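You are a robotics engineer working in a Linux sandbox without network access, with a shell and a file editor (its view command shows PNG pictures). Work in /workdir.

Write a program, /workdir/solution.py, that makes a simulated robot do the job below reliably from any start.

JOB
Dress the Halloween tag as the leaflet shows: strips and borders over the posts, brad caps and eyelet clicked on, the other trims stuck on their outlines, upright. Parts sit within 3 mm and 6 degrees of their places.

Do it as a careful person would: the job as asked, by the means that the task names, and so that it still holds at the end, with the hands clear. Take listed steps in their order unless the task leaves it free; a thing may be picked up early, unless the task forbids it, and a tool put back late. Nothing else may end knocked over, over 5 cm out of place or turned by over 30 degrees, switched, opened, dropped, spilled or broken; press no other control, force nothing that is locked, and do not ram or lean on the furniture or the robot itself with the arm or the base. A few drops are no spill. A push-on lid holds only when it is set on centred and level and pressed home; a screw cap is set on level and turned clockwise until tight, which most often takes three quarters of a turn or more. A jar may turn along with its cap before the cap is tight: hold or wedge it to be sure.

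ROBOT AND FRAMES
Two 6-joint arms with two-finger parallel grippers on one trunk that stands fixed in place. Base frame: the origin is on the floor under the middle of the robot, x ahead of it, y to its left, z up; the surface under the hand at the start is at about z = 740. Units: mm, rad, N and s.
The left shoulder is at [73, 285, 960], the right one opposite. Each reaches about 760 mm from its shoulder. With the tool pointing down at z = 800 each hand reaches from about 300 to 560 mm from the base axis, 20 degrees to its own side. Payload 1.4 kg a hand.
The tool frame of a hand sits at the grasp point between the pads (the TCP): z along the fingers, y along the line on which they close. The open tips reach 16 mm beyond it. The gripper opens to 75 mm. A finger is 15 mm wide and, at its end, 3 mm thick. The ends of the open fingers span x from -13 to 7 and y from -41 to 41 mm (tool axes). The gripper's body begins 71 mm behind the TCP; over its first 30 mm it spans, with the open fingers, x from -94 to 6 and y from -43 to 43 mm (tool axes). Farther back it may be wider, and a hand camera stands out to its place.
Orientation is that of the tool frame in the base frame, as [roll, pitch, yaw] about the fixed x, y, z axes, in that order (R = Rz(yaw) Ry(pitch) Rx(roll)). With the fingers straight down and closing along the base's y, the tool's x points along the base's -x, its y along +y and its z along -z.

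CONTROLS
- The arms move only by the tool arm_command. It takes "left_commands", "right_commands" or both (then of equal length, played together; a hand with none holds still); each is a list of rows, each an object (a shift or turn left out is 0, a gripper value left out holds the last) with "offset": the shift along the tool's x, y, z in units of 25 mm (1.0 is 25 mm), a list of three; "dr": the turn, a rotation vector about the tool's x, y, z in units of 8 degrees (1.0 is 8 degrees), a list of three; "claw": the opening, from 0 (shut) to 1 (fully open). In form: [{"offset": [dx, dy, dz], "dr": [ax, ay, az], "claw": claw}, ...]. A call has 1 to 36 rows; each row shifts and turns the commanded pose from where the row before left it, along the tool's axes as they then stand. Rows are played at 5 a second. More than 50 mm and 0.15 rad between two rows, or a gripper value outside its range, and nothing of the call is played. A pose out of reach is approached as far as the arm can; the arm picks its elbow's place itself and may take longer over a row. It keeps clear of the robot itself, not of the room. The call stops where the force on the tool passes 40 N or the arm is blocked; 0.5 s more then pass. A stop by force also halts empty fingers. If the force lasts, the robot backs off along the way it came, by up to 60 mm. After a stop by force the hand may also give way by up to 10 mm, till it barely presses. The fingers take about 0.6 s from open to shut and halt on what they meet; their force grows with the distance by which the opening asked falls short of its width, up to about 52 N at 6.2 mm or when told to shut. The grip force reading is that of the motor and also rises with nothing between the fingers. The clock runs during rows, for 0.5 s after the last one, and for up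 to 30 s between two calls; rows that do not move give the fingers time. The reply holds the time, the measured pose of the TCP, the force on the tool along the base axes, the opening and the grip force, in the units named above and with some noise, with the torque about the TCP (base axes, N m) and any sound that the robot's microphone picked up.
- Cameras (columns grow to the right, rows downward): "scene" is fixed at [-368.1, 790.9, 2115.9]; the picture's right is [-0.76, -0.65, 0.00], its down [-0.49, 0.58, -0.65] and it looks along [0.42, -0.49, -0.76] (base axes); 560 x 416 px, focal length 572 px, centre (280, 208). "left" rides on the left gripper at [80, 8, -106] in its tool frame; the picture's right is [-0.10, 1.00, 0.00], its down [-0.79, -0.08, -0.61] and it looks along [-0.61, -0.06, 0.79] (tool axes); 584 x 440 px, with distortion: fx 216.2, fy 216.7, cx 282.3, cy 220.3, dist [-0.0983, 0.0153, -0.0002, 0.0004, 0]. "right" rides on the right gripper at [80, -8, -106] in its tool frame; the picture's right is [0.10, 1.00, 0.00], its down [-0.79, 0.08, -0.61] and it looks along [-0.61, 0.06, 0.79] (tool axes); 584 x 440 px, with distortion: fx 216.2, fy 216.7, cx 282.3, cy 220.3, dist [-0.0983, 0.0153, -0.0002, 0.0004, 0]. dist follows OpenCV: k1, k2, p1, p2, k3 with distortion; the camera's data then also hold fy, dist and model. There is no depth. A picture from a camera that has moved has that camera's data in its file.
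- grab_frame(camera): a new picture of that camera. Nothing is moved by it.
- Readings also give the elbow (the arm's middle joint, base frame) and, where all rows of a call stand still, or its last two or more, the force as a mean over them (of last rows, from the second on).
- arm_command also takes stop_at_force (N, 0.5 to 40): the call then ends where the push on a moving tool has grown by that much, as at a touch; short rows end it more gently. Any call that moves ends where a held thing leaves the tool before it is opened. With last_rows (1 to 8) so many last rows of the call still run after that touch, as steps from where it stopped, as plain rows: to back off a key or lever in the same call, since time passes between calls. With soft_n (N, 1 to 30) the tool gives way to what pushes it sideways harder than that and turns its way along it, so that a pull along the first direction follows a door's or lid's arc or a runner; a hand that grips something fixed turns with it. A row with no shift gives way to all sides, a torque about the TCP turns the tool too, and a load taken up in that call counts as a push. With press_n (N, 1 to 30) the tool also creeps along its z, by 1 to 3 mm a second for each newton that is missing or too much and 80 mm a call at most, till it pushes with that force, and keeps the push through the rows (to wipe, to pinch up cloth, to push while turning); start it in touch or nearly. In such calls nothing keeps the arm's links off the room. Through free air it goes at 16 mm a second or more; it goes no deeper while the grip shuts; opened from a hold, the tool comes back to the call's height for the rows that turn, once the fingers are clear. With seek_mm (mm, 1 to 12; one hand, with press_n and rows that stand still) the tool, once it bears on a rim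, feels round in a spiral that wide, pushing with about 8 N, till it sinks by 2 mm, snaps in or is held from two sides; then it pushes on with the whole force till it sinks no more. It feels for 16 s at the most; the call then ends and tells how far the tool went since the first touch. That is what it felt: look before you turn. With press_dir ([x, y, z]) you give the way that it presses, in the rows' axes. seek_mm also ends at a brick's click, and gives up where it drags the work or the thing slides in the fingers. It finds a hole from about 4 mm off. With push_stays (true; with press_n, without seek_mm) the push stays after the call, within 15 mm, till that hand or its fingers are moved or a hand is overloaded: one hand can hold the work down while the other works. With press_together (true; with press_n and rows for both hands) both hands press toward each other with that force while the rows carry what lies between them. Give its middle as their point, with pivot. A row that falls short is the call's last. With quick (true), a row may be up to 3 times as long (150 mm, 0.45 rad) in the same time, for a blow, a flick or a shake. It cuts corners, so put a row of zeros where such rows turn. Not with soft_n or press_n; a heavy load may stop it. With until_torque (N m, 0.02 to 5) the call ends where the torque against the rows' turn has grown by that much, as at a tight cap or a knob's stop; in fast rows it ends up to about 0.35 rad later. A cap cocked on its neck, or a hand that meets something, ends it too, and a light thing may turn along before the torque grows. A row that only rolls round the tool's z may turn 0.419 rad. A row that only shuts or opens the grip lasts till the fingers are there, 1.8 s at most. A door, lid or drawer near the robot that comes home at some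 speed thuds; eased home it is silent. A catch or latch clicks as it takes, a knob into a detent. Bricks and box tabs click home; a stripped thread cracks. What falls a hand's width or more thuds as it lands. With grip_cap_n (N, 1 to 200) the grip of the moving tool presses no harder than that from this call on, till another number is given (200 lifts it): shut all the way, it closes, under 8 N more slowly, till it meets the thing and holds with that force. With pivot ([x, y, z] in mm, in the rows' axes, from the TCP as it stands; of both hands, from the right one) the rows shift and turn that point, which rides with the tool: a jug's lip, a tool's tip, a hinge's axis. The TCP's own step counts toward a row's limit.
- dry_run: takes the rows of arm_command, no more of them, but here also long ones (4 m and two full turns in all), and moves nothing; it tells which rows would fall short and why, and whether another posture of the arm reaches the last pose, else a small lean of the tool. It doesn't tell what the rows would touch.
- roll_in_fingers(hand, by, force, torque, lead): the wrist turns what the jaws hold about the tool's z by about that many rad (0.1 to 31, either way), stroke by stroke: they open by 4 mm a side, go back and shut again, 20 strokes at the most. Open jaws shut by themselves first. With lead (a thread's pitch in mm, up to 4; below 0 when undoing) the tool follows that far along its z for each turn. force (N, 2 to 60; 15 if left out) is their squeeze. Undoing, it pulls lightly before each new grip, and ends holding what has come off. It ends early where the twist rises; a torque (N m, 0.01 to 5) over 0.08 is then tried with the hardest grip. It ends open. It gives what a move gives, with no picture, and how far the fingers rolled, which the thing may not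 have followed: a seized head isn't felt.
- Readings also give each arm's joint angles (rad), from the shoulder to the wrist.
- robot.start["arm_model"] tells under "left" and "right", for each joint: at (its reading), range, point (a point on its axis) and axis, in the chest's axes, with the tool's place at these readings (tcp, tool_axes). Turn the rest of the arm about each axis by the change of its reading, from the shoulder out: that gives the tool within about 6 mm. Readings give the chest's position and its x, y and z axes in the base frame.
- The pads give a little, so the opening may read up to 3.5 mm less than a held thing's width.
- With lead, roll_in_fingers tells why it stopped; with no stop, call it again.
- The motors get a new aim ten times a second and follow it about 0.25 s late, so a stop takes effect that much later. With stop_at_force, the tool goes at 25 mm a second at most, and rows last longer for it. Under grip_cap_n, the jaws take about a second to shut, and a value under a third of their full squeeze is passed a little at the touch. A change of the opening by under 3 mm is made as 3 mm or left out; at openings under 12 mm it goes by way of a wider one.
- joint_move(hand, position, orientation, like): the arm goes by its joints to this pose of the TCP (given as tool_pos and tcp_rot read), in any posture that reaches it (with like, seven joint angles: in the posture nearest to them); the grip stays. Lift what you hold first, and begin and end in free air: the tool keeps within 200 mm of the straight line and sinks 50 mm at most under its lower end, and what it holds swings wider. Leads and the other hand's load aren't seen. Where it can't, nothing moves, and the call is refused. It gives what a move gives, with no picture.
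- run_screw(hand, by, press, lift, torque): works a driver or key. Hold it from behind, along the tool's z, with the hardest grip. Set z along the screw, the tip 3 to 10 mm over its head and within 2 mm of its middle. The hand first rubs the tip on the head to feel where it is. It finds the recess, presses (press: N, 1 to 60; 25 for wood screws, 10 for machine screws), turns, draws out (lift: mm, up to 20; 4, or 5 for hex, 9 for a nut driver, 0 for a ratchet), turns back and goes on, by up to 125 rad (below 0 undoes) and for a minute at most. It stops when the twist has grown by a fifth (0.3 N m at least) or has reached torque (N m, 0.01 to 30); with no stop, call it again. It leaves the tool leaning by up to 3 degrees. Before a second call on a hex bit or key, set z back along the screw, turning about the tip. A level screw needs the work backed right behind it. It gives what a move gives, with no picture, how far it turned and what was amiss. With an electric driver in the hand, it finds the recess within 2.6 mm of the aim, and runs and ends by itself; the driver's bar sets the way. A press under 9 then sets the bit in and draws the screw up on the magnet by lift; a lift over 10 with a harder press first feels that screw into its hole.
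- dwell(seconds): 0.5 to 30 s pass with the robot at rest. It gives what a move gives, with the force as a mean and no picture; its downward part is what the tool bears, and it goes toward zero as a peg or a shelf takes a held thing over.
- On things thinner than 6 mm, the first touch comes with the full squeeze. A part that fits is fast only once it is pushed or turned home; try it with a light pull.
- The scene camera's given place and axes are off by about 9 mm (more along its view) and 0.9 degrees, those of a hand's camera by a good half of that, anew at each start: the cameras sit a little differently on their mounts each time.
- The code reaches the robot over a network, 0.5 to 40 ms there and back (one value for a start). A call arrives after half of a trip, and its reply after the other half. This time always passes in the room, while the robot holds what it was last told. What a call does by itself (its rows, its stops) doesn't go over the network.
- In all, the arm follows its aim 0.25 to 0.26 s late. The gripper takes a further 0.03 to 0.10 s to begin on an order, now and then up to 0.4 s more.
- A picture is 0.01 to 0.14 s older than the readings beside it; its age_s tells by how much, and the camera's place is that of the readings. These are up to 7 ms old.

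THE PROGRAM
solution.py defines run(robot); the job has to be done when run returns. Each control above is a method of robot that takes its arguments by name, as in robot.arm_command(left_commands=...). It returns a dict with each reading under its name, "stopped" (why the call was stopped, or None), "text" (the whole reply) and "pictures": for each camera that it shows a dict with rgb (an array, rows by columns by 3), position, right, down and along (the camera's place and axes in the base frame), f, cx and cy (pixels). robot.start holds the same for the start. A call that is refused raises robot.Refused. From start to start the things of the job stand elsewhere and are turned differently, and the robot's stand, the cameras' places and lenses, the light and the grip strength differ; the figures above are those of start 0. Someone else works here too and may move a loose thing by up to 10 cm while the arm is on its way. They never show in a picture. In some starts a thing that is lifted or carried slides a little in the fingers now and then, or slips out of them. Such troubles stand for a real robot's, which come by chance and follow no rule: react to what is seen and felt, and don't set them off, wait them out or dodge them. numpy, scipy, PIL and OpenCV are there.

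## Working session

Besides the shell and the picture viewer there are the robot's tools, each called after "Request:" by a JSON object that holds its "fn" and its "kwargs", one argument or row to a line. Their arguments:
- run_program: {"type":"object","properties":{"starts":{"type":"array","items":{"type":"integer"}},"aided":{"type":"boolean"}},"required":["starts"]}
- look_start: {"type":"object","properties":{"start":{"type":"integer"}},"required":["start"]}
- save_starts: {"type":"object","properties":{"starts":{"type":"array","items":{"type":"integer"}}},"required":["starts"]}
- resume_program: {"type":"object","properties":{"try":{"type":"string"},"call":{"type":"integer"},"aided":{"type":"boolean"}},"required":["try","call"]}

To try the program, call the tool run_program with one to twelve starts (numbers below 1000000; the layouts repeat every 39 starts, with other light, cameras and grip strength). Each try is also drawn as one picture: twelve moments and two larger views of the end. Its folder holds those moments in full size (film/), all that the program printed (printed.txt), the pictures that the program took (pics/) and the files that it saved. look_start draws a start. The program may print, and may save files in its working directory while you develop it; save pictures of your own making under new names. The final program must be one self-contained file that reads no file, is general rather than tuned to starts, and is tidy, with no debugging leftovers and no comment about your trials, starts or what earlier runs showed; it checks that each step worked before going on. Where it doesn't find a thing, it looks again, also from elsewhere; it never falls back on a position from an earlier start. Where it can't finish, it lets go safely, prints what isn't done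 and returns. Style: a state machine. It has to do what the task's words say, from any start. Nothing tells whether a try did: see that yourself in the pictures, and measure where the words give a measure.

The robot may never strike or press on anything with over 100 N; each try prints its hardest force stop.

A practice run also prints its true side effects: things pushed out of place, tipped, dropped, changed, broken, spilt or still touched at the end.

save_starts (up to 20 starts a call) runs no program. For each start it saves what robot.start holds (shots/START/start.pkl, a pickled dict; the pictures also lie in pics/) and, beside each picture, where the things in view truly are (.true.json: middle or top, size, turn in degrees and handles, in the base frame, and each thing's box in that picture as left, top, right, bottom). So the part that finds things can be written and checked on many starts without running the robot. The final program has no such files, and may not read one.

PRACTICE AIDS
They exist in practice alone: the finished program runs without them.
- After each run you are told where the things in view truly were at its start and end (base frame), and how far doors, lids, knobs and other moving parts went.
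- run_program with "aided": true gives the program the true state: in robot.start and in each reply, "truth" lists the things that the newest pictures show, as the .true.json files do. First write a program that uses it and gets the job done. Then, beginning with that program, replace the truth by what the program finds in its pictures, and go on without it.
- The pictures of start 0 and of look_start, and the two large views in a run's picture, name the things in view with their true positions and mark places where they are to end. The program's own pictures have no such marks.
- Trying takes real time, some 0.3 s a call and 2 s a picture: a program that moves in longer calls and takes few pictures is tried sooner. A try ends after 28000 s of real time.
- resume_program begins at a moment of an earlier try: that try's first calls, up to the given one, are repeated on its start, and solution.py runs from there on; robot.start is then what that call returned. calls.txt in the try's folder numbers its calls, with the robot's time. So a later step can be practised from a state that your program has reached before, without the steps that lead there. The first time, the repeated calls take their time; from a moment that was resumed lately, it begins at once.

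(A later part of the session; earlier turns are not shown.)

```bash
cd /workdir && cat src/d_arm.py src/e_room.py
```

```text
# ---------------------------------------------------------------- one arm

JOINT_LOW = np.array([-2.583, -1.536, 0.035, -1.536, 0.035, -2.059])
JOINT_HIGH = np.array([3.019, 2.059, 3.054, 1.536, 3.107, 2.059])
UPPER_ARM, FOREARM, ELBOW_BEND, WRIST, TOOL = 264.0, 252.24, 0.2402, 74.0, np.array([44.0, 0.0, 166.3])
ELBOW_STEADY, ELBOW_LEAST = 0.8, 0.55                   # a straighter arm wavers, and cannot be steered
TRAIL = np.array([3, 13, 4.3, 2.6, 6, 4]) * 1e-3        # how far friction holds each joint behind its aim
DROOP = np.array([0, 3, 0, 0, 0, 0]) * 1e-3             # how far its weight takes it beyond
RELUCTANCE = np.array([50, 170, 50, 40, 40, 15])        # mm per rad: fine steering spares the stickiest joint
STIFFNESS = np.array([80, 80, 80, 10, 10, 10]) * 1e3    # N mm per rad
ROW_GRAIN = np.array([0.1] * 3 + [0.01 * DEG] * 3)      # the robot rounds each row to these steps
FULL_GAP, FREE_GRIP = 75.0, 200                         # the widest opening; the force that lifts the grip's limit
TAG_GUESS = (465.0, 30.0, 753.0)                        # the middle of the work area, in the base frame
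PLATE_FRONT, PLATE_LEVEL, PLATE_HALF = 163, 817, 42     # what the robot keeps clear round the plate that bears its arms
FINGERTIP = np.array([(0, 0, TIP)])

# What the readings do not tell: one vector of errors, learnt from pictures of the tag.
OFFSET, PLAY, SAG, BASE, MOUNT = slice(0, 6), slice(6, 12), slice(12, 15), slice(15, 21), slice(21, 27)
ERROR_SIZES = np.r_[[0.04] * 6, [0.0015] * 6, [0.004] * 3, [80, 80, 10], [0.02, 0.02, 0.08], [3.5, 3.5, 6], [0.006] * 3]


def spin(axis, angle):
    c, s = math.cos(angle), math.sin(angle)
    return np.array([[[1, 0, 0], [0, c, -s], [0, s, c]], [[c, 0, s], [0, 1, 0], [-s, 0, c]],
                     [[c, -s, 0], [s, c, 0], [0, 0, 1]]][axis])


def tool_turn(yaw, tilt=0.0, roll=0.0):
    """Fingers down, then leant: tilt swings them away from the camera, roll lowers one of them."""
    return spin(2, yaw) @ spin(0, roll) @ spin(1, -tilt) @ np.diag([-1.0, 1.0, -1.0])


def links(sign, q):
    """The tool's pose in the base frame, and each joint's axis and a point on it."""
    turn = spin(2, sign * q[0])
    points, axes = [np.array([60.0, -300.0 * sign, 960.0])], [sign * EZ] + [turn[:, 1]] * 3
    points.append(points[0] + 20 * turn[:, 0])
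    for angle, link in zip(q[1:4], ((0, 0, UPPER_ARM), (-60, 0, 245), (0, 0, WRIST))):
        turn = turn @ spin(1, angle)
        points.append(points[-1] + turn @ link)
    axes.append(sign * turn[:, 0])
    turn = turn @ spin(0, sign * (q[4] - math.pi / 2)) @ spin(2, sign * q[5])
    return frame(points[-1] + turn @ TOOL, turn), np.array(axes + [sign * turn[:, 2]]), np.array(points + points[-1:])


def joints_of(sign, pose):
    """Joint angles for a tool pose in the base frame, or None when the arm is too short."""
    wrist = pose[:3, 3] - pose[:3, :3] @ TOOL - (60.0, -300.0 * sign, 960.0)
    heading = math.atan2(wrist[1], wrist[0])
    turn = spin(2, -heading) @ pose[:3, :3]
    pitch = (math.atan2(turn[0, 2], turn[2, 2]) + 1) % (2 * math.pi) - 1
    out, up = math.hypot(wrist[0], wrist[1]) - WRIST * math.sin(pitch) - 20, wrist[2] - WRIST * math.cos(pitch)
    bend = (out * out + up * up - UPPER_ARM ** 2 - FOREARM ** 2) / (2 * UPPER_ARM * FOREARM)
    if abs(bend) > 1:
        return None
    elbow = math.acos(bend)
    shoulder = math.atan2(out, up) - math.atan2(FOREARM * math.sin(elbow), UPPER_ARM + FOREARM * bend)
    return np.array([sign * heading, shoulder, elbow + ELBOW_BEND, pitch - shoulder - elbow - ELBOW_BEND,
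                     math.pi / 2 - sign * math.asin(np.clip(turn[1, 2], -1, 1)),
                     sign * math.atan2(turn[1, 0], turn[1, 1])])


def meets_plate(tool, margin):
    """Whether a hand with this pose in the base frame comes within the margin of the robot's plate."""
    hull = carry(tool, HAND_HULL)
    return ((hull[:, 0] < PLATE_FRONT + margin) & (abs(hull[:, 2] - PLATE_LEVEL) < PLATE_HALF)).any()


def weight_on_joints(q):
    """Rough gravity torque on shoulder, elbow and wrist, N m."""
    lean = np.sin(np.cumsum(q[1:4]) - (0, ELBOW_BEND, 0))
    return np.cumsum((lean * (8.5, 5.0, 1.0))[::-1])[::-1]


@functools.lru_cache(64)
def about_shoulder(sign, *six):
    hub = frame((60.0, -300.0 * sign, 960.0))
    return hub @ twist(np.array(six)) @ inv(hub)


def camera_given(picture):
    u, _, v = np.linalg.svd(np.array([picture["right"], picture["down"], picture["along"]]).T)
    return frame(picture["position"], u @ v)


class Setback(Exception):
    """Something has not gone as planned."""


class Arm:
    """Moves one hand to true poses in the tag's frame, and learns its own errors from what it sees."""

    def __init__(self, robot, side):
        self.robot, self.side, self.sign = robot, side, -1 if side == "left" else 1
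        self.q, self.lag = None, np.zeros(6)
        self.aim_known = self.parked = self.snapped = self.taught = False
        self.note(robot.start)
        self.aim, self.commanded = self.q, links(self.sign, self.q)[0]
        self.given_mount = inv(self.commanded) @ camera_given(robot.start["pictures"][side])
        self.start_over(inv(frame(TAG_GUESS)))

    def start_over(self, from_base):
        """Forget what was learnt, and begin from this guess of the base frame."""
        self.from_base, self.errors, self.cov = from_base, np.zeros(len(ERROR_SIZES)), np.diag(ERROR_SIZES ** 2)
        self.see_fingers(self.robot.start["pictures"][self.side], self.robot.start[self.side + "_finger_gap"])

    def note(self, reply):
        side = self.side
        self.reply = reply
        self.gap = reply[side + "_finger_gap"]
        self.snapped |= any(line.startswith("heard") and "snap" in line for line in reply.get("text", "").splitlines())
        self.moved_to(frame(reply[side + "_tool_pos"], Rotation.from_euler("xyz", reply[side + "_tcp_rot"]).as_matrix()))

    def moved_to(self, reading):
        """Take a new reading; the play of each joint is forgotten as it turns."""
        q = joints_of(self.sign, reading)
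        if q is None:
            q = np.delete(self.reply[self.side + "_joint angles"], 2)
        if self.q is not None:
            keep, turned = np.ones(len(self.errors)), abs(q - self.q)
            keep[PLAY] = np.exp(-turned / 0.3 - np.minimum(turned * 2, 0.01))
            self.lag *= math.exp(-turned.max() / 0.15)
            self.errors *= keep
            self.cov = self.cov * np.outer(keep, keep) + np.diag((1 - keep ** 2) * ERROR_SIZES ** 2)
        self.q = q

    def joint_errors(self, q, errors):
        return errors[OFFSET] + errors[PLAY] + np.r_[0, errors[SAG] * weight_on_joints(q), 0, 0]

    def base(self, errors=None):
        """The base frame as this arm finds it."""
        return self.from_base @ about_shoulder(self.sign, *(self.errors if errors is None else errors)[BASE])

    def pose_at(self, q, errors=None):
        errors = self.errors if errors is None else errors
        return self.base(errors) @ links(self.sign, q + self.joint_errors(q, errors))[0]

    def mount(self, errors=None):
        return self.given_mount @ twist((self.errors if errors is None else errors)[MOUNT])

    @property
    def pose(self):
        return self.pose_at(self.q)

    def joints_for(self, pose, margin=0.0):
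        """The readings at which the tool truly has this pose, or None where it is out of reach."""
        tool = inv(self.base()) @ pose
        q = joints_of(self.sign, tool)
        if q is None:
            return None
        q = q - self.joint_errors(q, self.errors)
        if (q < JOINT_LOW + margin).any() or (q > JOINT_HIGH - margin).any() or q[2] < ELBOW_LEAST - 0.15 + 2 * margin:
            return None
        if tool[0, 3] < 380 and (meets_plate(tool, 200 * margin - 12) or meets_plate(links(self.sign, q)[0], 200 * margin)):
            return None
        return q

    def rates(self, points, q):
        """How points that ride with the tool move with each joint: points by axes by joints."""
        tool, axes, pivots = links(self.sign, q)
        return np.cross(axes, carry(tool, points)[:, None] - pivots).transpose(0, 2, 1)

    def camera(self, errors=None):
        return self.pose_at(self.q, errors) @ self.mount(errors)

    def doubt(self, place):
        """For a pose that follows from the errors: its rates of change with them, and its covariance."""
        back, steps = inv(place(self.errors)), ERROR_SIZES * 1e-3
        rate = np.array([untwist(back @ place(self.errors + step)) for step in np.diag(steps)]).T / steps
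        return rate, rate @ self.cov @ rate.T + spread(0.1, 0.03)

    def learn(self, place, pose, cov):
        """Take in that such a pose has turned out to be this one, with this covariance."""
        rate, doubt = self.doubt(place)
        gain = self.cov @ rate.T @ np.linalg.inv(doubt)
        for _ in range(3):
            self.errors = self.errors + gain @ untwist(inv(place(self.errors)) @ pose)
        self.cov = self.cov - gain @ (doubt - cov) @ gain.T

    def snap(self):
        view = View(self.robot.grab_frame(camera=self.side)["pictures"][self.side])
        view.pose = self.camera()
        view.hand = hand_blockers(self.pose, self.gap)
        return view

    def see_fingers(self, picture, gap):
        """Learn how the camera sits on its mount from the open fingers in its picture."""
        def place(errors):
            return inv(self.mount(errors))

        view, shape, doubt = View(picture), finger_shape(gap), self.doubt(place)[1]
        guess = place(self.errors)
        fit = max((view.fit(shape, guess, doubt, 14, frame(EZ * depth) @ guess) for depth in (0, -7, 7)),
                  key=lambda fit: fit.score)
        if fit.score > 0.45:
            self.learn(place, fit.pose, fit.cov)

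    def see_tag(self, view, search=False, learn=True):
        """Correct the view's pose, and the errors, by the tag in the picture."""
        def place(errors):
            return inv(self.camera(errors))

        doubt = self.doubt(place)[1]
        reach = np.clip(2 + 2 * math.sqrt(doubt[:3, :3].trace()), 4, 10)
        starts = [None]
        if search:
            starts += [view.fit(TAG_BODY, pose, spread(15, 4), 10).pose for z in (0, 22, -22)
                       for pose in view.scan(TAG_BODY, np.zeros(2), search, z, np.arange(-15, 16, 3) * DEG, 3.0)]
        fit = max((view.fit(TAG, np.eye(4), doubt, reach if start is None else 4, start) for start in starts),
                  key=lambda fit: fit.count)
        if fit.score < (0.56 if search else 0.48) or fit.count < (150 if search else 40):
            return None
        correction = inv(fit.pose)
        if learn:
            self.learn(place, inv(correction @ view.pose), fit.cov)
        view.pose = correction @ view.pose
        view.hand = hand_blockers(view.pose @ inv(self.mount()), self.gap)
        return fit

    def rows_to(self, goals, gap=None):
        """Rows through these joint aims, as finely as the robot takes them, and the pose that they lead to."""
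        rows, pose = [], self.commanded
        for q in goals:
            step = untwist(inv(pose) @ links(self.sign, q)[0])
            step = np.round(step / ROW_GRAIN) * ROW_GRAIN
            rows.append({"offset": (step[:3] / 25).tolist(), "dr": (step[3:] / (8 * DEG)).tolist()})
            pose = pose @ twist(step)
        if gap is not None:
            rows[0]["claw"] = float(np.clip(gap / FULL_GAP, 0, 1))
        return rows, pose

    def allows(self, goals, gap):
        """Whether the robot itself would let the arm go through these joint angles."""
        rows = self.rows_to(goals[::-1 - len(goals) // 36][::-1], gap)[0]
        try:
            return "every row is in reach" in self.robot.dry_run(**{self.side + "_commands": rows})["text"]
        except self.robot.Refused:
            return False

    def play(self, aims, gap=None, **options):
        """Send the arm through these joint aims, in steps that keep within a row's limits."""
        steps, self.parked = [], False
        for start, end in zip((self.aim, *aims), aims):
            whole = untwist(inv(links(self.sign, start)[0]) @ links(self.sign, end)[0])
            count = int(max(norm(whole[:3]) / 42, norm(whole[3:]) / 0.128, abs(end - start).max() / 0.16)) + 1
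            steps += list(np.linspace(start, end, count + 1)[1:])
        while steps:
            (rows, commanded), aim, steps = self.rows_to(steps[:36], gap), steps[:36][-1], steps[36:]
            self.note(self.robot.arm_command(**{self.side + "_commands": rows}, **options))
            self.aim, self.commanded = aim, commanded
            if self.reply["stopped"]:
                self.aim, self.commanded, self.aim_known = self.q, links(self.sign, self.q)[0], False
                raise Setback(self.reply["stopped"])

    def renew_aim(self):
        """At the start and after a stop, tell the robot the aim in full.  For free air only."""
        if not self.aim_known:
            with contextlib.suppress(self.robot.Refused):
                self.note(self.robot.joint_move(hand=self.side, position=self.commanded[:3, 3].tolist(),
                                                orientation=Rotation.from_matrix(self.commanded[:3, :3]).as_euler("xyz").tolist()))
                self.aim_known = not self.reply["stopped"]

    def follow(self, goals, gap=None, rest=0):
        """Go through these joint angles, each joint aiming ahead by what its friction costs."""
        path = np.array([self.q, *goals])
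        index = np.arange(len(path))
        ahead = path[np.minimum(index + 2, index[-1])] - path[np.maximum(index - 2, 0)]
        aims = path - DROOP + self.lag + TRAIL * np.clip(ahead / 3e-3, -1, 1)
        self.play([*aims, *[aims[-1]] * rest], gap)

    def glide(self, *poses, pitch=2.5, gap=None, rest=0):
        """Go straight from pose to pose, so many mm a row, as far as they are in reach."""
        goals = []
        for start, end in zip((self.pose, *poses), poses):
            count = int(max(norm(end[:3, 3] - start[:3, 3]) / pitch, norm(rotvec(inv(start) @ end)) / 0.06)) + 1
            goals += [self.joints_for(blend(start, end, (k + 1) / count)) for k in range(count)]
        self.follow([q for q in goals if q is not None] or [self.q], gap, rest)

    def miss(self, pose, points):
        """How far points of the tool are from where this pose puts them: sideways and in height."""
        apart = carry(self.pose, points) - carry(pose, points)
        return np.linalg.norm(apart[:, :2], axis=1).max(), abs(apart[:, 2]).max()

    def steer(self, pose, points=FINGERTIP, sideways=1.0, height=1.0, tries=4):
        """Correct the pose in small steps until these points of the tool are close enough."""
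        points = np.r_[points, points.mean(0) + 10 * np.r_[np.eye(3), -np.eye(3)]]
        for _ in range(tries):
            if (np.array(self.miss(pose, points[:-6])) < (sideways, height)).all():
                return
            wanted = (carry(pose, points) - carry(self.pose, points)).ravel()
            rates = (self.base()[:3, :3] @ self.rates(points, self.q)).reshape(-1, 6)
            step = np.linalg.solve(rates.T @ rates + np.diag(RELUCTANCE ** 2) * len(points), rates.T @ wanted)
            goal = self.q + step
            self.follow([goal])
            self.lag = np.clip(self.lag + 0.35 * (goal - self.q), -TRAIL / 2, TRAIL / 2)

    def settle(self, pose, points, sideways, height):
        """Steer, then take the lead off the aim, so that the hand stays where it is."""
        for _ in range(3):
            self.steer(pose, points, sideways, height)
            self.play([self.q])
            if (np.array(self.miss(pose, points)) < (sideways + 0.5, height + 0.7)).all():
                return

    def push(self, point, forces):
        """Press down at this point of the tool with each force in turn: the soft joints are the spring."""
        give = -self.rates(np.array([point]), self.q)[0, 2] / STIFFNESS
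        self.play([self.q + give * force for force in forces])

    def grip(self, gap, force=None):
        options = {} if force is None else {"grip_cap_n": force}
        self.play([self.aim] * (1 if gap or force == FREE_GRIP else 3), gap, **options)


# ---------------------------------------------------------------- keeping clear

def blocks(half_x, half_y, top, *centres):
    return [prism(box(-half_x, half_x, -half_y, half_y) + centre, BOARD_Z, top) for centre in pairs(*centres)]


# What is built onto the board: the tag with its posts and its nest, and the stands that the parts come on.
POST_BODIES = [prism(ring(2.5, 8, post), 0, POST_HEIGHT) for post in POSTS]
FIXTURES = [prism(BOARD, TABLE_Z, BOARD_Z), prism(TAG_OUTLINE, BOARD_Z, 0), *POST_BODIES,
            *blocks(11, 3, 0, 65, 63, 65, -63, -82, 63, -82, -63), *blocks(3, 10, 0, 123, 24, 123, -24, -123, 24, -123, -24),
            *blocks(5, 5, STAND_Z, 60, 105, 60, -105, -60, 105, -60, -105), *blocks(6, 6, STAND_Z, 35, 200, 35, 260),
            *blocks(10.5, 6, STAND_Z, 100, 200, 100, 260), *blocks(21, 32, STAND_Z, -40, 230),
            *blocks(3, 11, STAND_Z, -124, 230), *blocks(9, 12, STAND_Z, 95, -190, 95, -270),
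            *blocks(9, 9, STAND_Z, 20, -170, 20, -230, 20, -290), *blocks(10, 10, STAND_Z, -60, -230)]
LEAFLET_FOOT, LEAFLET_LEAN, LEAFLET_TOP, LEAFLET_HALF_WIDTH = 164, 25 * DEG, 262, 212
LEAFLET = pairs(0, -13, 128, 262, 200, -13).repeat(2, 0)
LEAFLET = np.c_[LEAFLET[:, 0] + LEAFLET_FOOT, [LEAFLET_HALF_WIDTH, -LEAFLET_HALF_WIDTH] * 3, LEAFLET[:, 1]]
FLOOR = at_height(box(-600, TABLE_FRONT, -700, 700), TABLE_Z)
CLOTH = prism(pairs(150, -470, 170, -420, 210, -397, 258, -352, 330, -400, 330, -560, 165, -550), TABLE_Z, 40)
WALL = prism(box(-520, 360, -700, -610), TABLE_Z, 1000)
BODY_ROOM = 4.0


def skin(rings, pitch):
    """Points round a body that is given as rectangles: z, x range, y range."""
    return np.concatenate([edge(box(*cut[1:]), cut[0], LIGHT, pitch)[:, :3] for cut in rings] +
                          [at_height(box(*cut[1:]), cut[0]) for cut in rings])


FINGER_SKIN = np.r_[skin(finger_rings(TIP, 12, 9, 6, 3, 0), 3.5), skin(finger_rings(-4, -8, -13, -18, -24, -32), 7)]
BODY_SKIN = np.r_[skin([(-43, -92, 8, -36, 36), (-64, -94, 11, -45, 45), (-125, -94, 11, -45, 45), (-190, -94, 11, -45, 45)], 18),
                  skin([(z, 66, 102, -24, 24) for z in (-97, -138)], 10)]


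@functools.lru_cache(256)
def finger_points(gap):
    return np.r_[FINGER_SKIN + EY * gap / 2, (FINGER_SKIN + EY * gap / 2) * (1, -1, 1)]


class Relief:
    """The heights of all that a hand must keep off, as maps with cells of 1 mm."""

    CORNER, CELLS = np.array([-520, -700]), (880, 1400)

    def __init__(self, bodies):
        heights = np.full(self.CELLS, TABLE_Z, np.float32)
        self.highest = max(corners[:, 2].max() for corners in bodies)
        for corners in sorted([*bodies, CLOTH, WALL], key=lambda corners: corners[:, 2].max()):
            outline = np.round((corners[:, :2] - self.CORNER)[:, ::-1] * 8).astype(np.int32)
            cv2.fillConvexPoly(heights, cv2.convexHull(outline), float(corners[:, 2].max()), shift=3)
        x, y = (np.arange(count) + low for count, low in zip(self.CELLS, self.CORNER))
        slope = np.minimum((x[x > LEAFLET_FOOT] - LEAFLET_FOOT) / math.tan(LEAFLET_LEAN) + TABLE_Z + 10, LEAFLET_TOP)
        heights[np.ix_(x > LEAFLET_FOOT, abs(y) < LEAFLET_HALF_WIDTH)] = slope[:, None]
        self.maps = {0: heights}

    def height(self, points, margin=0):
        """The ground under points, taking in what stands up to the margin aside."""
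        if margin not in self.maps:
            self.maps[margin] = cv2.dilate(self.maps[0], cv2.getStructuringElement(cv2.MORPH_ELLIPSE, (2 * margin + 1,) * 2))
        cells = np.clip(np.round(np.asarray(points)[..., :2] - self.CORNER).astype(int), 0, np.array(self.CELLS) - 1)
        return self.maps[margin][cells[..., 0], cells[..., 1]]

    def over(self, points, margin=0):
        return (points[..., 2] - self.height(points, margin)).min(-1)

    def room(self, tool, gap, margin=1):
        """How far the hand could sink from this pose before it touches."""
        return min(self.over(carry(tool, finger_points(round(gap))), margin), self.over(carry(tool, BODY_SKIN), 5) - BODY_ROOM)


def raised(tool, points, level):
    """The tool lifted until none of these points that ride with it is under the level."""
    return shifted(tool, EZ * max(0.0, level - carry(tool, points)[:, 2].min()))


def reachable(arm, pose, step, most, margin=0.0):
    """The poses in reach, of those that lie step by step from this one toward the arm's handiest spot."""
    toward = unit((carry(arm.base(), (350, -220 * arm.sign, 0)) - pose[:3, 3]) * (1, 1, 0))
    poses = (shifted(pose, toward * by) for by in range(0, most, step))
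    return (pose for pose in poses if arm.joints_for(pose, margin) is not None)


def route(arm, relief, start, goal, gap, load=NO_POINTS):
    """Joint angles that lead from one pose over everything to another, or None."""
    points = np.r_[finger_points(round(gap))[::3], BODY_SKIN, load]
    level = relief.highest + 12

    def leg(a, b):
        ends = arm.joints_for(a), arm.joints_for(b)
        if ends[0] is None or ends[1] is None:
            return None
        count = int(max(norm(b[:3, 3] - a[:3, 3]) / 28, abs(ends[1] - ends[0]).max() / 0.085, norm(rotvec(inv(a) @ b)) / 0.085)) + 2
        goals = []
        for time in np.arange(1, count + 1) / count:
            share = time - math.sin(2 * math.pi * time) / (4 * math.pi)
            swung = arm.pose_at(ends[0] + (ends[1] - ends[0]) * share)
            straight = frame(a[:3, 3] + (b[:3, 3] - a[:3, 3]) * share, swung[:3, :3])
            for pose in (raised(straight, points, level), raised(swung, points, level)):
                q = arm.joints_for(pose)
                if q is not None and relief.over(carry(pose, points), 5) > 3:
                    break
            else:
                return None
            goals.append(q)
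        return goals

    up, down = (next(reachable(arm, raised(end, points, level), 5, 60), None) for end in (start, goal))
    if up is None or down is None:
        return None
    hubs = [arm.base() @ frame((x, -arm.sign * y, z), tool_turn(arm.sign * yaw * DEG, 10 * DEG))
            for x, y, z, yaw in ((360, 230, 850, 15), (330, 300, 940, 0), (340, 100, 900, 35))]
    for stops in ([], *([hub] for hub in hubs), *([shifted(up, EZ * 70), hub, shifted(down, EZ * 70)] for hub in hubs)):
        stops = [up, *stops, down]
        legs = [leg(a, b) for a, b in zip(stops, stops[1:])]
        if None not in legs:
            rise = [arm.joints_for(blend(start, up, share)) for share in (0.1, 0.25, 0.5, 0.8, 1, 1)]
            fall = [arm.joints_for(blend(down, goal, share)) for share in (0.4, 0.75, 1)]
            goals = rise * int(up[2, 3] > start[2, 3] + 4) + sum(legs, []) + fall * int(down[2, 3] > goal[2, 3] + 1)
            return [q for q in goals if q is not None]
    return None
```

```bash
cd /workdir && cat src/c_vision.py dev/trace.py; ls tools dev runs | head -100
```

```text
# ---------------------------------------------------------------- pictures and pose fitting

SAMPLES = np.arange(-6, 7)
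STEP_FILTER = -SAMPLES * np.exp(-SAMPLES ** 2 / 4.5)
STEP_FILTER /= STEP_FILTER[:6].sum()
LINE_FILTER = (1 - SAMPLES ** 2 / 5) * np.exp(-SAMPLES ** 2 / 10)
LINE_FILTER = (LINE_FILTER - LINE_FILTER.mean()) / 2.5
DISC = cv2.getStructuringElement(cv2.MORPH_ELLIPSE, (5, 5))
SOFT, BLOOM = 1.3, 0.4      # pixels: how much more hues are blurred, and how far edges may seem to grow
LUMA = np.float32([0.299, 0.587, 0.114])
BOARD_HUE = np.array([0.32, 0.43])
BOARD_SPOTS = np.array([(x, y, BOARD_Z) for x in range(-170, 141, 20) for y in range(-320, 321, 20) if abs(y) > 120 or x < -130])


@dataclass
class Fit:
    pose: np.ndarray        # in the tag's frame
    cov: np.ndarray         # in the thing's own axes
    score: float            # share of the probes in view that found their edge
    count: int              # how many did
    weakest: float = 0.0    # that share among those that face along x, or along y

    @property
    def sure(self):
        return self.score > 0.45 and self.weakest > 0.35 and self.count >= 15


class View:
    """One picture of a hand camera, with the camera's place and what stands in its way."""

    def __init__(self, picture):
        self.rgb = np.asarray(picture["rgb"], np.float32)
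        self.focal = np.array([picture["f"], picture.get("fy", picture["f"])])
        self.centre = np.array([picture["cx"], picture["cy"]]) - 0.5
        self.dist = np.array(picture.get("dist", np.zeros(5)), float)
        self.pose, self.anchored = np.eye(4), False     # anchored: the tag has told the pose
        self.hand, self.things = [], []                 # bodies with their poses

    def heed(self, things):
        self.things = things

    def project(self, points):
        local = carry(inv(self.pose), points)
        xy = local[..., :2] / np.maximum(local[..., 2:], 1.0)
        x, y = xy[..., :1], xy[..., 1:]
        r2 = np.minimum(x * x + y * y, 9)
        k1, k2, p1, p2, k3 = self.dist
        xy = xy * (1 + r2 * (k1 + r2 * (k2 + r2 * k3)))
        xy += np.concatenate([2 * p1 * x * y + p2 * (r2 + 2 * x * x), 2 * p2 * x * y + p1 * (r2 + 2 * y * y)], -1)
        return np.where(local[..., 2:] > 5, xy * self.focal + self.centre, -1e4)

    def rays(self, pixels):
        matrix = np.array([[self.focal[0], 0, self.centre[0]], [0, self.focal[1], self.centre[1]], [0, 0, 1]])
        xy = cv2.undistortPointsIter(np.reshape(pixels, (-1, 1, 2)).astype(float), matrix, self.dist,
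                                     None, None, (3, 20, 1e-6)).reshape(-1, 2)
        return unit(at_height(xy, 1) @ self.pose[:3, :3].T)

    def on_plane(self, pixels, z):
        eye, rays = self.pose[:3, 3], self.rays(pixels)
        return eye + rays * ((z - eye[2]) / np.minimum(rays[:, 2], -1e-3))[:, None]

    def reach(self, pose, mm):
        """How many pixels to search for a thing that may be so far from this pose."""
        point = pose[:3, 3]
        return np.clip(mm * np.linalg.norm(self.project(point + np.eye(3)) - self.project(point), ord=2), 2.5, 9)

    def layers(self):
        """The colours, and what must be added to make the brightness as blurred as the camera makes the hues."""
        luma = self.rgb @ LUMA
        return np.dstack([self.rgb, cv2.GaussianBlur(luma, (0, 0), SOFT) - luma])

    def sample(self, pixels, soft=False):
        pixels = np.asarray(pixels, np.float32)
        values = cv2.remap(self.layers, pixels.reshape(len(pixels), -1, 2), None, cv2.INTER_CUBIC,
                           borderMode=cv2.BORDER_REPLICATE).reshape(*pixels.shape[:-1], 4)
        return values[..., :3] + values[..., 3:] * soft

    def sees(self, points, margin=1.0):
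        pixels = self.project(points)
        seen = (pixels > 4).all(1) & (pixels < np.array(self.rgb.shape[1::-1]) - 5).all(1)
        eye = self.pose[:3, 3]
        rays = unit(points - eye)
        for solid, pose in self.hand + self.things:
            toward = carry(pose, solid.centre) - eye
            near = seen & ((rays @ toward) ** 2 > toward @ toward - (solid.radius + 2 * margin) ** 2)
            if near.any():
                back = inv(pose)
                seen[near] = ~solid.hides(carry(back, eye), carry(back, points[near]), margin)
        return seen

    def silhouette(self, solid, pose):
        """Probes round the outline that a convex body shows."""
        pixels = self.project(carry(pose, solid.corners))
        local = carry(inv(self.pose) @ pose, solid.corners)
        if (local[:, 2] < 5).any():
            return NO_PROBES
        order = cv2.convexHull((local[:, :2] / local[:, 2:]).astype(np.float32), returnPoints=False).ravel()
        order = np.r_[order, order[0]]
        corners = solid.corners[order]
        run = np.r_[0, np.cumsum(np.linalg.norm(np.diff(pixels[order], axis=0), axis=1))]
        count = int(np.clip(run[-1] / 3, 16, 160))
        marks = (np.arange(count) + 0.5) / count * run[-1]
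        points = np.stack([np.interp(marks, run, corners[:, k]) for k in range(3)], 1)
        along = unit(np.diff(corners, axis=0))[np.searchsorted(run, marks) - 1]
        outward = unit(np.cross(along, points - carry(inv(pose), self.pose[:3, 3])))
        return probe_rows(points, along, outward, solid.tint)

    def probes(self, shape, pose):
        """The shape's probes that this picture should show."""
        eye = carry(inv(pose), self.pose[:3, 3])
        rim = shape.rim.copy()
        rim[((eye - rim[:, :3]) * rim[:, 6:9]).sum(1) > 0, 2] = shape.foot
        groups = [rim, shape.marks[shape.marks[:, 2] < eye[2]] if shape.facing_up else shape.marks]
        if eye[2] < -0.35 * norm(eye):
            groups.append(shape.beneath)
        for solid in shape.solids:
            rows = self.silhouette(solid, pose)
            for other in shape.solids:
                if other is not solid:
                    rows = rows[~other.hides(eye, rows[:, :3], 0.3 if other.tint is solid.tint else -0.3)]
            groups.append(rows)
        rows = np.concatenate(groups)
        return rows[self.sees(carry(pose, rows[:, :3]))] if len(rows) else rows

    def measure(self, rows, pose, reach):
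        """Look for each probe's edge across its line, up to reach pixels away.

        Gives the offsets in pixels, their rates of change with the pose and with the blooming
        of edges, the contrasts, and which probes were fit to be used.
        """
        points, turn = carry(pose, rows[:, :3]), pose[:3, :3]
        pixels = self.project(points)
        rate = np.stack([self.project(points + 0.05 * axis) - pixels for axis in turn.T], -1) / 0.05
        along = unit(np.einsum("nij,nj->ni", rate, rows[:, 3:6]))
        across = np.c_[along[:, 1], -along[:, 0]]
        scale = np.einsum("ni,nij,nj->n", across, rate, rows[:, 6:9])
        across *= np.sign(scale)[:, None]
        width, room = rows[:, 12] * abs(scale), rows[:, 13] * abs(scale)
        pitch = np.maximum(np.maximum(0.5, width / 5), reach / 12)
        half = int(math.ceil(reach / max(0.5, reach / 12))) + 1
        offsets = np.arange(-half - 6, half + 7) * pitch[:, None]
        line = pixels[:, None] + offsets[..., None] * across[:, None]
        hue_only = abs(rows[:, 9:12].sum(1))[:, None, None] < 0.1
        profile = sum(self.sample(line + side * along[:, None], hue_only) for side in (-0.8, 0, 0.8)) / 3 + 12
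        signal = np.log(np.maximum(profile, 1)) if reach > 3 else profile / profile.mean(1, keepdims=True)
        windows = np.lib.stride_tricks.sliding_window_view(signal, 13, 1)
        change = np.einsum("nsck,nk->nsc", windows, np.where(rows[:, 12:13] > 0, LINE_FILTER, STEP_FILTER))
        answer = np.einsum("nsc,nc->ns", change, rows[:, 9:12])
        glare = profile[:, 6:-6].min(2).max(1) > 205
        either = np.maximum(answer, change.mean(2) * 0.7)
        answer = np.where((glare & (rows[:, 9] > 0))[:, None], either, answer)
        left, middle, right, offsets = answer[:, :-2], answer[:, 1:-1], answer[:, 2:], offsets[:, 7:-7]
        peaks = (middle >= left) & (middle > right) & (abs(offsets) <= np.minimum(reach + 0.5, room)[:, None])
        merit = np.where(peaks, middle * np.exp(-0.5 * (offsets / reach) ** 2), -1)
        pick = np.arange(len(rows)), merit.argmax(1)
        bend = np.minimum(left[pick] - 2 * middle[pick] + right[pick], -1e-9)
        offset = offsets[pick] + pitch * np.clip(0.5 * (left[pick] - right[pick]) / bend, -1, 1)
        gradient = np.einsum("ni,nij->nj", across, rate)
        usable = room >= min(reach, 8)
        contrast = np.where((merit[pick] > 0) & usable, middle[pick], 0)
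        return offset, np.c_[gradient, np.cross(rows[:, :3], gradient), width == 0], contrast, usable

    def fit(self, shape, guess, cov, reach=5.0, start=None):
        """Move a shape from its guessed pose, with that covariance, onto its edges in the picture."""
        pose, prior = guess if start is None else start, np.linalg.inv(block_diag(cov, BLOOM ** 2))
        reaches = np.geomspace(reach, 1.5, 2 + int(2.2 * math.log(reach / 1.5)))
        for reach in reaches:
            rows = self.probes(shape, pose)
            if len(rows) < 6:
                return Fit(guess, cov, 0.0, 0)
            offset, rate, contrast, usable = self.measure(rows, pose, reach)
            trust = np.clip(contrast / shape.contrast - 0.5, 0, 1)
            moved, step = np.r_[untwist(inv(guess) @ pose), 0], np.zeros(7)
            for slack in np.geomspace(reach, max(0.3, reach / 6), 5):
                miss = offset - rate @ step
                weight = trust / (1 + (miss / slack) ** 2) ** 2
                weight *= min(1, 60 / (weight.sum() + 1e-9)) / max(0.35, reach / 5) ** 2
                known = prior + rate.T @ (rate * weight[:, None])
                step = np.linalg.solve(known, rate.T @ (weight * offset) - prior @ moved)
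            pose = pose @ twist(step[:6])
        found = (abs(offset - rate @ step) < 0.8) & (contrast > shape.contrast * 0.7)
        facing = rows[:, 6:8] ** 2
        return Fit(pose, np.linalg.inv(known)[:6, :6], found.sum() / max(usable.sum(), 1), int(found.sum()),
                   ((found @ facing + 1) / (usable @ facing + 1)).min())

    def best_fit(self, shape, guess, cov, reach):
        """The best of the fits from the guess and from poses that are a little off it."""
        def merit(fit):
            moved = untwist(inv(guess) @ fit.pose)
            return (fit.score + fit.weakest / 2) * min(fit.count, 30) - 0.25 * moved @ np.linalg.solve(cov, moved)

        points, steps = self.probes(shape, guess)[:, :3], 1.2 * np.linalg.cholesky(cov).T
        pixels, starts = self.project(carry(guess, points)), [guess]
        for start in (guess @ twist(step) for step in (*steps, *-steps)):
            starts += [start] * bool((abs(self.project(carry(start, points)) - pixels) > 2).any())
        return max([self.fit(shape, guess, cov, reach), *(self.fit(shape, guess, cov, 2.3, start) for start in starts)], key=merit)

    def section(self, plane, half, step):
        """A square of the x-y plane of this pose as a picture in log colour, and where it is in view."""
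        count = 4 * int(half / step / 4 + 1)
        axis = np.arange(-count, count + 1, 4) * step
        coarse = carry(plane, at_height(np.stack(np.meshgrid(axis, axis, indexing="ij"), -1).reshape(-1, 2), 0))
        layers = np.c_[self.project(coarse), self.sees(coarse, 2.0)].reshape(len(axis), -1, 3).astype(np.float32)
        layers = cv2.warpAffine(layers, np.eye(2, 3) * 4, (2 * count + 1,) * 2)
        return np.log(np.maximum(self.sample(layers[..., :2]), 0) + 12), layers[..., 2] > 0.99

    def shadow(self, plane, size, step, bodies):
        """The cells of such a section in which these bodies show."""
        mask, back = np.zeros((size, size), np.uint8), inv(plane)
        eye = carry(back, self.pose[:3, 3])
        for corners in bodies:
            corners = carry(back, corners)
            cells = (eye + (corners - eye) / np.maximum(1 - corners[:, 2:] / eye[2], 0.05))[:, :2] / step + size // 2
            cv2.fillConvexPoly(mask, cv2.convexHull(np.round(cells[:, ::-1] * 8).astype(np.int32)), 1, shift=3)
        return mask

    def scan(self, shape, centre, half, z, yaws, step=1.25, count=3):
        """Likely poses of a flat shape that lies at height z, up to half away from the centre."""
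        rows = np.r_[shape.marks, shape.rim]
        rows = rows[::1 + len(rows) // 130]
        border = int(np.linalg.norm(rows[:, :2], axis=1).max() / step) + 2
        image, seen = self.section(flat(*centre[:2], z + rows[:, 2].max()), half + border * step, step)
        size = len(image) - 2 * border

        @functools.lru_cache(None)
        def slopes(tint):
            level = cv2.GaussianBlur(image @ np.float32(tint), (0, 0), 0.8)
            return np.gradient(level)

        @functools.lru_cache(None)
        def answer(tint, heading):
            along_x, along_y = slopes(tint)
            steep = np.hypot(along_x, along_y) + 1e-6
            facing = -(along_x * math.cos(heading * math.pi / 8) + along_y * math.sin(heading * math.pi / 8)) / steep
            value = np.maximum(facing, 0) ** 4 * np.minimum(steep / (0.3 * shape.contrast), 1) ** 2
            return np.where(seen, cv2.dilate(value, np.ones((3, 3))), np.float32(0.4))

        scores = np.zeros((len(yaws), size, size), np.float32)
        for score, yaw in zip(scores, yaws):
            cells = np.round(rows[:, :3] @ rot(EZ * yaw).T / step).astype(int) + border
            headings = np.round((np.arctan2(rows[:, 7], rows[:, 6]) + yaw) * 8 / math.pi).astype(int) % 16
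            for (i, j, _), heading, tint in zip(cells, headings, rows[:, 9:12]):
                score += answer(tuple(tint), heading)[i:i + size, j:j + size]
        best, poses = cv2.GaussianBlur(scores.max(0), (0, 0), 0.7) / len(rows), []
        while len(poses) < count and best.max() > 0.5:
            i, j = np.unravel_index(best.argmax(), best.shape)
            poses.append(flat(*(centre[:2] + (np.array([i, j]) - size // 2) * step), z, yaws[scores[:, i, j].argmax()]))
            cv2.circle(best, (int(j), int(i)), int(12 / step), 0, -1)
        return poses

    def board_hue(self):
        points = BOARD_SPOTS[self.sees(BOARD_SPOTS, 3.0)]
        if len(points) <= 20:
            return BOARD_HUE
        return np.median(-np.diff(np.log(np.maximum(self.sample(self.project(points)), 0) + 12)), 0)

    def likeness(self, image, hue):
        """How far each cell of a section has this hue, from -1 to 1."""
        chroma, along = -np.diff(image) - self.board_hue, unit(hue) / norm(hue)
        return np.float32(np.clip((chroma @ along - 1.3 * abs(chroma @ (along[::-1] * (1, -1))) - 0.22) / 0.15, -1, 1))

    def patches(self, known):
        """Small patches of each hue, off the bodies known to have it: the hue and a point on the line of sight."""
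        plane, step, found = flat(0, -130, 0), 2.5, []
        image, seen = self.section(plane, 480, step)
        for hue, bodies in known.items():
            free = cv2.dilate(self.shadow(plane, len(image), step, bodies), np.ones((3, 3))) == 0
            mask = cv2.morphologyEx(np.float32(seen & free & (self.likeness(image, hue) > 0.3)), cv2.MORPH_CLOSE, DISC)
            level = cv2.GaussianBlur(mask, (0, 0), 2.4) - cv2.GaussianBlur(mask, (0, 0), 8)
            for cell in np.argwhere((level > 0.22) & (level == cv2.dilate(level, np.ones((7, 7))))):
                found.append((hue, carry(plane, (*(cell - len(image) // 2) * step, 0))))
        return found


class Portrait:
    """A square of a picture, faced straight on, that is compared with how round parts would look there."""

    STEP, PLAY = 0.8, 9

    def __init__(self, view, point, hue, pale_bodies):
        toward = unit(view.pose[:3, 3] - point)
        across = unit(np.cross(view.pose[:3, 1], toward))
        self.view, self.plane = view, frame(point, np.array([across, np.cross(toward, across), toward]).T)
        image, seen = view.section(self.plane, 31, self.STEP)
        image, self.size = cv2.GaussianBlur(image, (0, 0), 0.7), len(image)
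        middle = np.s_[self.size // 2 - 10:self.size // 2 + 11]
        self.share_seen = seen[middle, middle].mean()
        plain = seen & (view.shadow(self.plane, self.size, self.STEP, pale_bodies) == 0)
        yellow = image[..., 1] - image[..., 2]
        grey = plain * np.clip((np.percentile(yellow[plain] if plain.any() else yellow, 30) - yellow - 0.03) / 0.04, -1, 1)
        body = view.likeness(image, hue)
        spot = -body
        if hue == GOLD_HUE:
            hollow = cv2.morphologyEx(image[..., :2].mean(2), cv2.MORPH_BLACKHAT, np.ones((9, 9)))
            body, spot = cv2.morphologyEx(body, cv2.MORPH_CLOSE, DISC), 1 + 3 * np.clip((hollow - 0.2) / 0.2, -1, 1)
            spot = np.where(body > 0, spot, -2)
        self.evidence = np.float32(np.dstack([body, spot, 0.6 * grey]) * seen[..., None])

    def match(self, kind, turn):
        """The share of the part that is borne out when it is turned so, and where its middle then lies."""
        size, local = self.size - 2 * self.PLAY, self.plane[:3, :3].T @ turn
        solids = sorted(kind.shape.solids, key=lambda solid: (local @ solid.centre)[2])
        layers = [(solid.corners, 2 * (solid.tint is GREY)) for solid in solids]
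        spot = kind.shape.marks if local[2, 2] > 0.15 else kind.shape.beneath if local[2, 2] < -0.35 else NO_PROBES
        template = np.zeros((size, size, 3), np.uint8)
        for corners, layer in layers + [(spot[:, :3], 1)] * bool(len(spot)):
            cells = (corners - kind.middle) @ local[1::-1].T / self.STEP + size // 2
            cv2.fillConvexPoly(template, cv2.convexHull(np.round(cells * 8).astype(np.int32)), np.eye(3)[layer] * 255, cv2.LINE_AA, 3)
        template = cv2.erode(template, np.ones((2, 2))) / np.float32(255)
        scores = cv2.matchTemplate(self.evidence, template, cv2.TM_CCORR)
        cell = np.array(np.unravel_index(scores.argmax(), scores.shape))
        shift = (cell - self.PLAY + 0.5) * self.STEP
        return scores.max() * self.STEP ** 2 / (200 if kind.hue == GOLD_HUE else 420), carry(self.plane, (*shift, 0))


# ---- development wrapper
import os,re,sys,time,pickle,builtins,traceback
np.set_printoptions(precision=1,suppress=True,linewidth=220)
LOGF=open('trace.txt','w'); VIEWS=[]; SUM=[]; T0=time.time(); CTX={}
def log(*a): builtins.print(*a,file=LOGF,flush=True)
def print(*a): log('!!',*a); SUM.append(' '.join(map(str,a))[:150])
def ytr(T):
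    y=T[:3,1]; roll=math.asin(y[2]); yaw=math.atan2(-y[0],y[1]); M=(spin(2,yaw)@spin(0,roll)).T@T[:3,:3]; return '%d/%d/%d'%(round(yaw/DEG),round(math.atan2(M[0,2],-M[2,2])/DEG),round(roll/DEG))
def six(T): return untwist(T)*(1,1,1,57.3,57.3,57.3)
class Robo:
    def __init__(s,r): s.r=r; s.start=r.start; s.Refused=r.Refused; s.n=0; s.t=0; s.truth=None
    def __getattr__(s,name):
        def call(**k):
            if time.time()-T0>LIMIT: raise TimeoutError
            s.n+=1; t=time.time(); r=getattr(s.r,name)(**k)
            if r.get('truth') and name=='grab_frame': s.truth=r['truth']
            if name in('arm_command','joint_move'):
                dt=r['t']-s.t; s.t=r['t']; h=[l for l in r['text'].splitlines() if l.startswith('heard')]
                if h or r['stopped']: log('   call',s.n,h,r['stopped'])
                if time.time()-t>25*dt+20: log('   SLOW call',s.n,'%.0f s for %.1f'%(time.time()-t,dt))
            if name=='dry_run' and 'every row is in reach' not in r['text']: log('   dry',r['text'][:300])
            return r
        return call
def wrap(cls,name,after):
    f=getattr(cls,name)
    def g(s,*a,**k):
        r=f(s,*a,**k); after(s,r,*a,**k); return r
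    setattr(cls,name,g)
def truth_of(job,item):
    if not job.robot.truth or 'org' not in CTX: return ''
    T=[(norm(np.array(t['centre'])-CTX['org']-item.middle),t) for t in job.robot.truth if t['name'].split()[-1]==item.kind.name.split()[-1]]
    if not T: return ''
    t=min(T,key=first)[1]; mid=EZ*(11 if item.kind is EYELET else item.kind.height/2)
    return 'TRUE-est %s yaw %d tilt %d'%(np.array(t['centre'])-CTX['org']-carry(item.pose,mid),t['yaw'],t['tilt'])
def after_look(job,view,*a,**k):
    VIEWS.append(dict(n=job.robot.n,side=job.arm.side,state=CTX['state'],pose=view.pose.copy(),focal=view.focal,centre=view.centre,dist=view.dist,mount=job.arm.mount(),gap=job.arm.gap,tool=job.arm.pose,anchored=view.anchored,q=job.arm.q.copy(),errors=job.arm.errors.copy(),from_base=job.arm.from_base,given_mount=job.arm.given_mount,learn=(a[0] if a else k.get('learn',True)),
        items=[(i.kind.name,i.pose.copy(),i.placed) for i in job.bench.items],held=job.hold and job.item.kind.name,fits=[]))
    log('   look #%d %s tag=%s tool %s %s'%(job.robot.n,job.arm.side[0],CTX.get('tag'),job.arm.pose[:3,3],ytr(job.arm.pose)))
wrap(Job,'look',after_look)
_st=Arm.see_tag
def see_tag(s,view,*a,**k):
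    before=view.pose@inv(s.mount()); f=_st(s,view,*a,**k); d=carry(view.pose@inv(s.mount()),(0,0,TIP))-carry(before,(0,0,TIP))
    CTX['tag']=f and '%.2f/%d d%s'%(f.score,f.count,d); return f
Arm.see_tag=see_tag
def after_fit(b,f,view,item,cov,slack):
    if VIEWS: VIEWS[-1]['fits'].append((item.kind.name,f.pose.copy(),f.score,f.count))
    log('     fit %s %.2f/%.2f/%d moved %s -> %s lean %.1f yaw %.1f'%(item.kind.name,f.score,f.weakest,f.count,f.pose[:3,3]-item.pose[:3,3],f.pose[:3,3],lean_of(f.pose)/DEG,yaw_of(f.pose)/DEG))
wrap(Bench,'fit',after_fit)
wrap(Bench,'confirm',lambda b,r,view,item:log('     confirm',r,item.kind.name,item.pose[:3,3],'lean %.0f yaw %.0f'%(lean_of(item.pose)/DEG,(math.atan2(item.pose[1,2],item.pose[0,2]) if item.kind.round else yaw_of(item.pose))/DEG),truth_of(CTX['job'],item)))
wrap(Job,'see_hold',lambda j,r,*a,**k:log('     hold',r,six(j.hold.pose)[:3],'anchors',carry(j.item.pose,j.item.kind.anchors)[:2].ravel(),'gap',j.arm.gap,truth_of(j,j.item)))
wrap(Job,'fault',lambda j,r,view,place:log('     fault',place.kind.name,r and round(r,2),truth_of(j,place.item or j.item)))
_steer=Arm.steer
def steer(s,pose,points=FINGERTIP,*a):
    n=s.robot.n; m=s.miss(pose,points); _steer(s,pose,points,*a); log('     steer %d: %s -> %s'%(s.robot.n-n,np.array(m),np.array(s.miss(pose,points))))
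Arm.steer=steer
def state_wrap(name):
    f=getattr(Job,name)
    def g(j):
        CTX['state']=name; CTX['job']=j; x=''
        if name=='approach': p=j.plan; x='%s %s at %s %s gap %.0f cost %.1f to %s %s'%(j.item.kind.name,p.arm.side,p.pick.tool[:3,3],ytr(p.pick.tool),p.pick.gap,p.cost,p.place.fix.name,p.place.pose[:3,3])
        if name in('seat','lay'): x='goal %s %s open %.0f'%(j.goal[:3,3],ytr(j.goal@inv(j.hold.pose)),j.opening)
        if name=='choose': x=' '.join('%s(%d,%d,%d)'%(i.kind.name[:3],*i.pose[:2,3],lean_of(i.pose)/DEG) for i in j.bench.items if i.kind.round and not i.placed); x=x*(x!=CTX.get('x')); CTX['x']=x or CTX.get('x')
        log('[%d t%.0f r%.0f c%.0f] %s %s'%(j.robot.n,j.robot.t,time.time()-T0,time.process_time(),name.upper(),x)); return f(j)
    setattr(Job,name,g)
MOVES=[]
_play=Arm.play
def play(s,aims,gap=None,**k):
    d=dict(n=s.robot.n,side=s.side,q0=s.q.copy(),aim0=s.aim.copy(),aims=np.array(aims),state=CTX.get('state'),gap=s.gap,t0=s.robot.t); MOVES.append(d); t=time.time()
    try: _play(s,aims,gap,**k)
    finally: d.update(q1=s.q.copy(),real=time.time()-t,t1=s.robot.t,force=s.reply[s.side+'_force'],stopped=s.reply.get('stopped'))
Arm.play=play
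_choose=Job.choose
def choose(j):
    todo=[p for p in j.places if p.item is None]
    if todo and todo[0].tries>=DEVTRIES:
        print('DEV skip',todo[0].kind.name); j.places.remove(todo[0]); SKIPPED.append(todo[0].kind.name)
    return _choose(j)
Job.choose=choose; SKIPPED=[]; DEVTRIES=9
for st in State:
    if st is not State.DONE: state_wrap(st.name.lower())
LIMIT=5200
def run(robot):
    m=re.search(r'start(\d+)',os.getcwd()); sys.path.insert(0,'/workdir/tools')
    if m and robot.start.get('truth'):
        from lay import ORG
        CTX['org']=ORG[int(m.group(1))%39]
    job=Job(Robo(robot)); CTX['start']=int(m.group(1)) if m else 0
    if 'setup' in globals(): setup(job,CTX['start'])
    try: job.run()
    except TimeoutError: SUM.insert(0,'TIMEOUT')
    except Exception: log(traceback.format_exc()); SUM.append(traceback.format_exc()[-600:])
    finally:
        pickle.dump(VIEWS,open('views.pkl','wb')); pickle.dump(MOVES,open('moves.pkl','wb'))
        builtins.print('\n'.join([k+(' x%d'%SUM.count(k))*(SUM.count(k)>1) for k in dict.fromkeys(SUM)][:10])); builtins.print('calls %d sim %.0f real %.0f cpu %.0f'%(job.robot.n,job.robot.t,time.time()-T0,time.process_time()),'tries',[p.tries for p in job.places])
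dev:
e10.py
e11.py
e12.py
e13.py
e14.py
e2.py
e3.py
e4.py
e5.py
e6.py
e7.py
e8.py
e9.py
p9.py
state.py
trace.py
x1.py
x2.py
x3.py
x4.py
x5.py
xlib.py

runs:
002_start1
004_start0
005_start0
006_start0
007_start0
007_start1
007_start39
008_start0
008_start1
008_start39
009_start0
010_start0
010_start1
011_start0
012_start0
013_start0
014_start0
015_start0
016_start0
017_start0
018_start0
019_start0
020_start0
021_start0
022_start0
023_start0
023_start117
023_start156
023_start195
023_start234
023_start273
023_start39
023_start78
024_start0
024_start1
024_start2
024_start3
025_start1
026_start1
026_start2
026_start5
026_start6
027_start12
027_start16
027_start2
027_start20
027_start22
027_start31
027_start4
027_start7
028_start4
029_start4
030_start0
031_start0
031_start1
031_start2
031_start20
031_start3
031_start5
031_start6
031_start7
032_start0
032_start117
032_start156
032_start273
032_start39
032_start78
033_start0
034_start0
034_start1
035_start0
035_start1
036_start0
037_start1
037_start10
```

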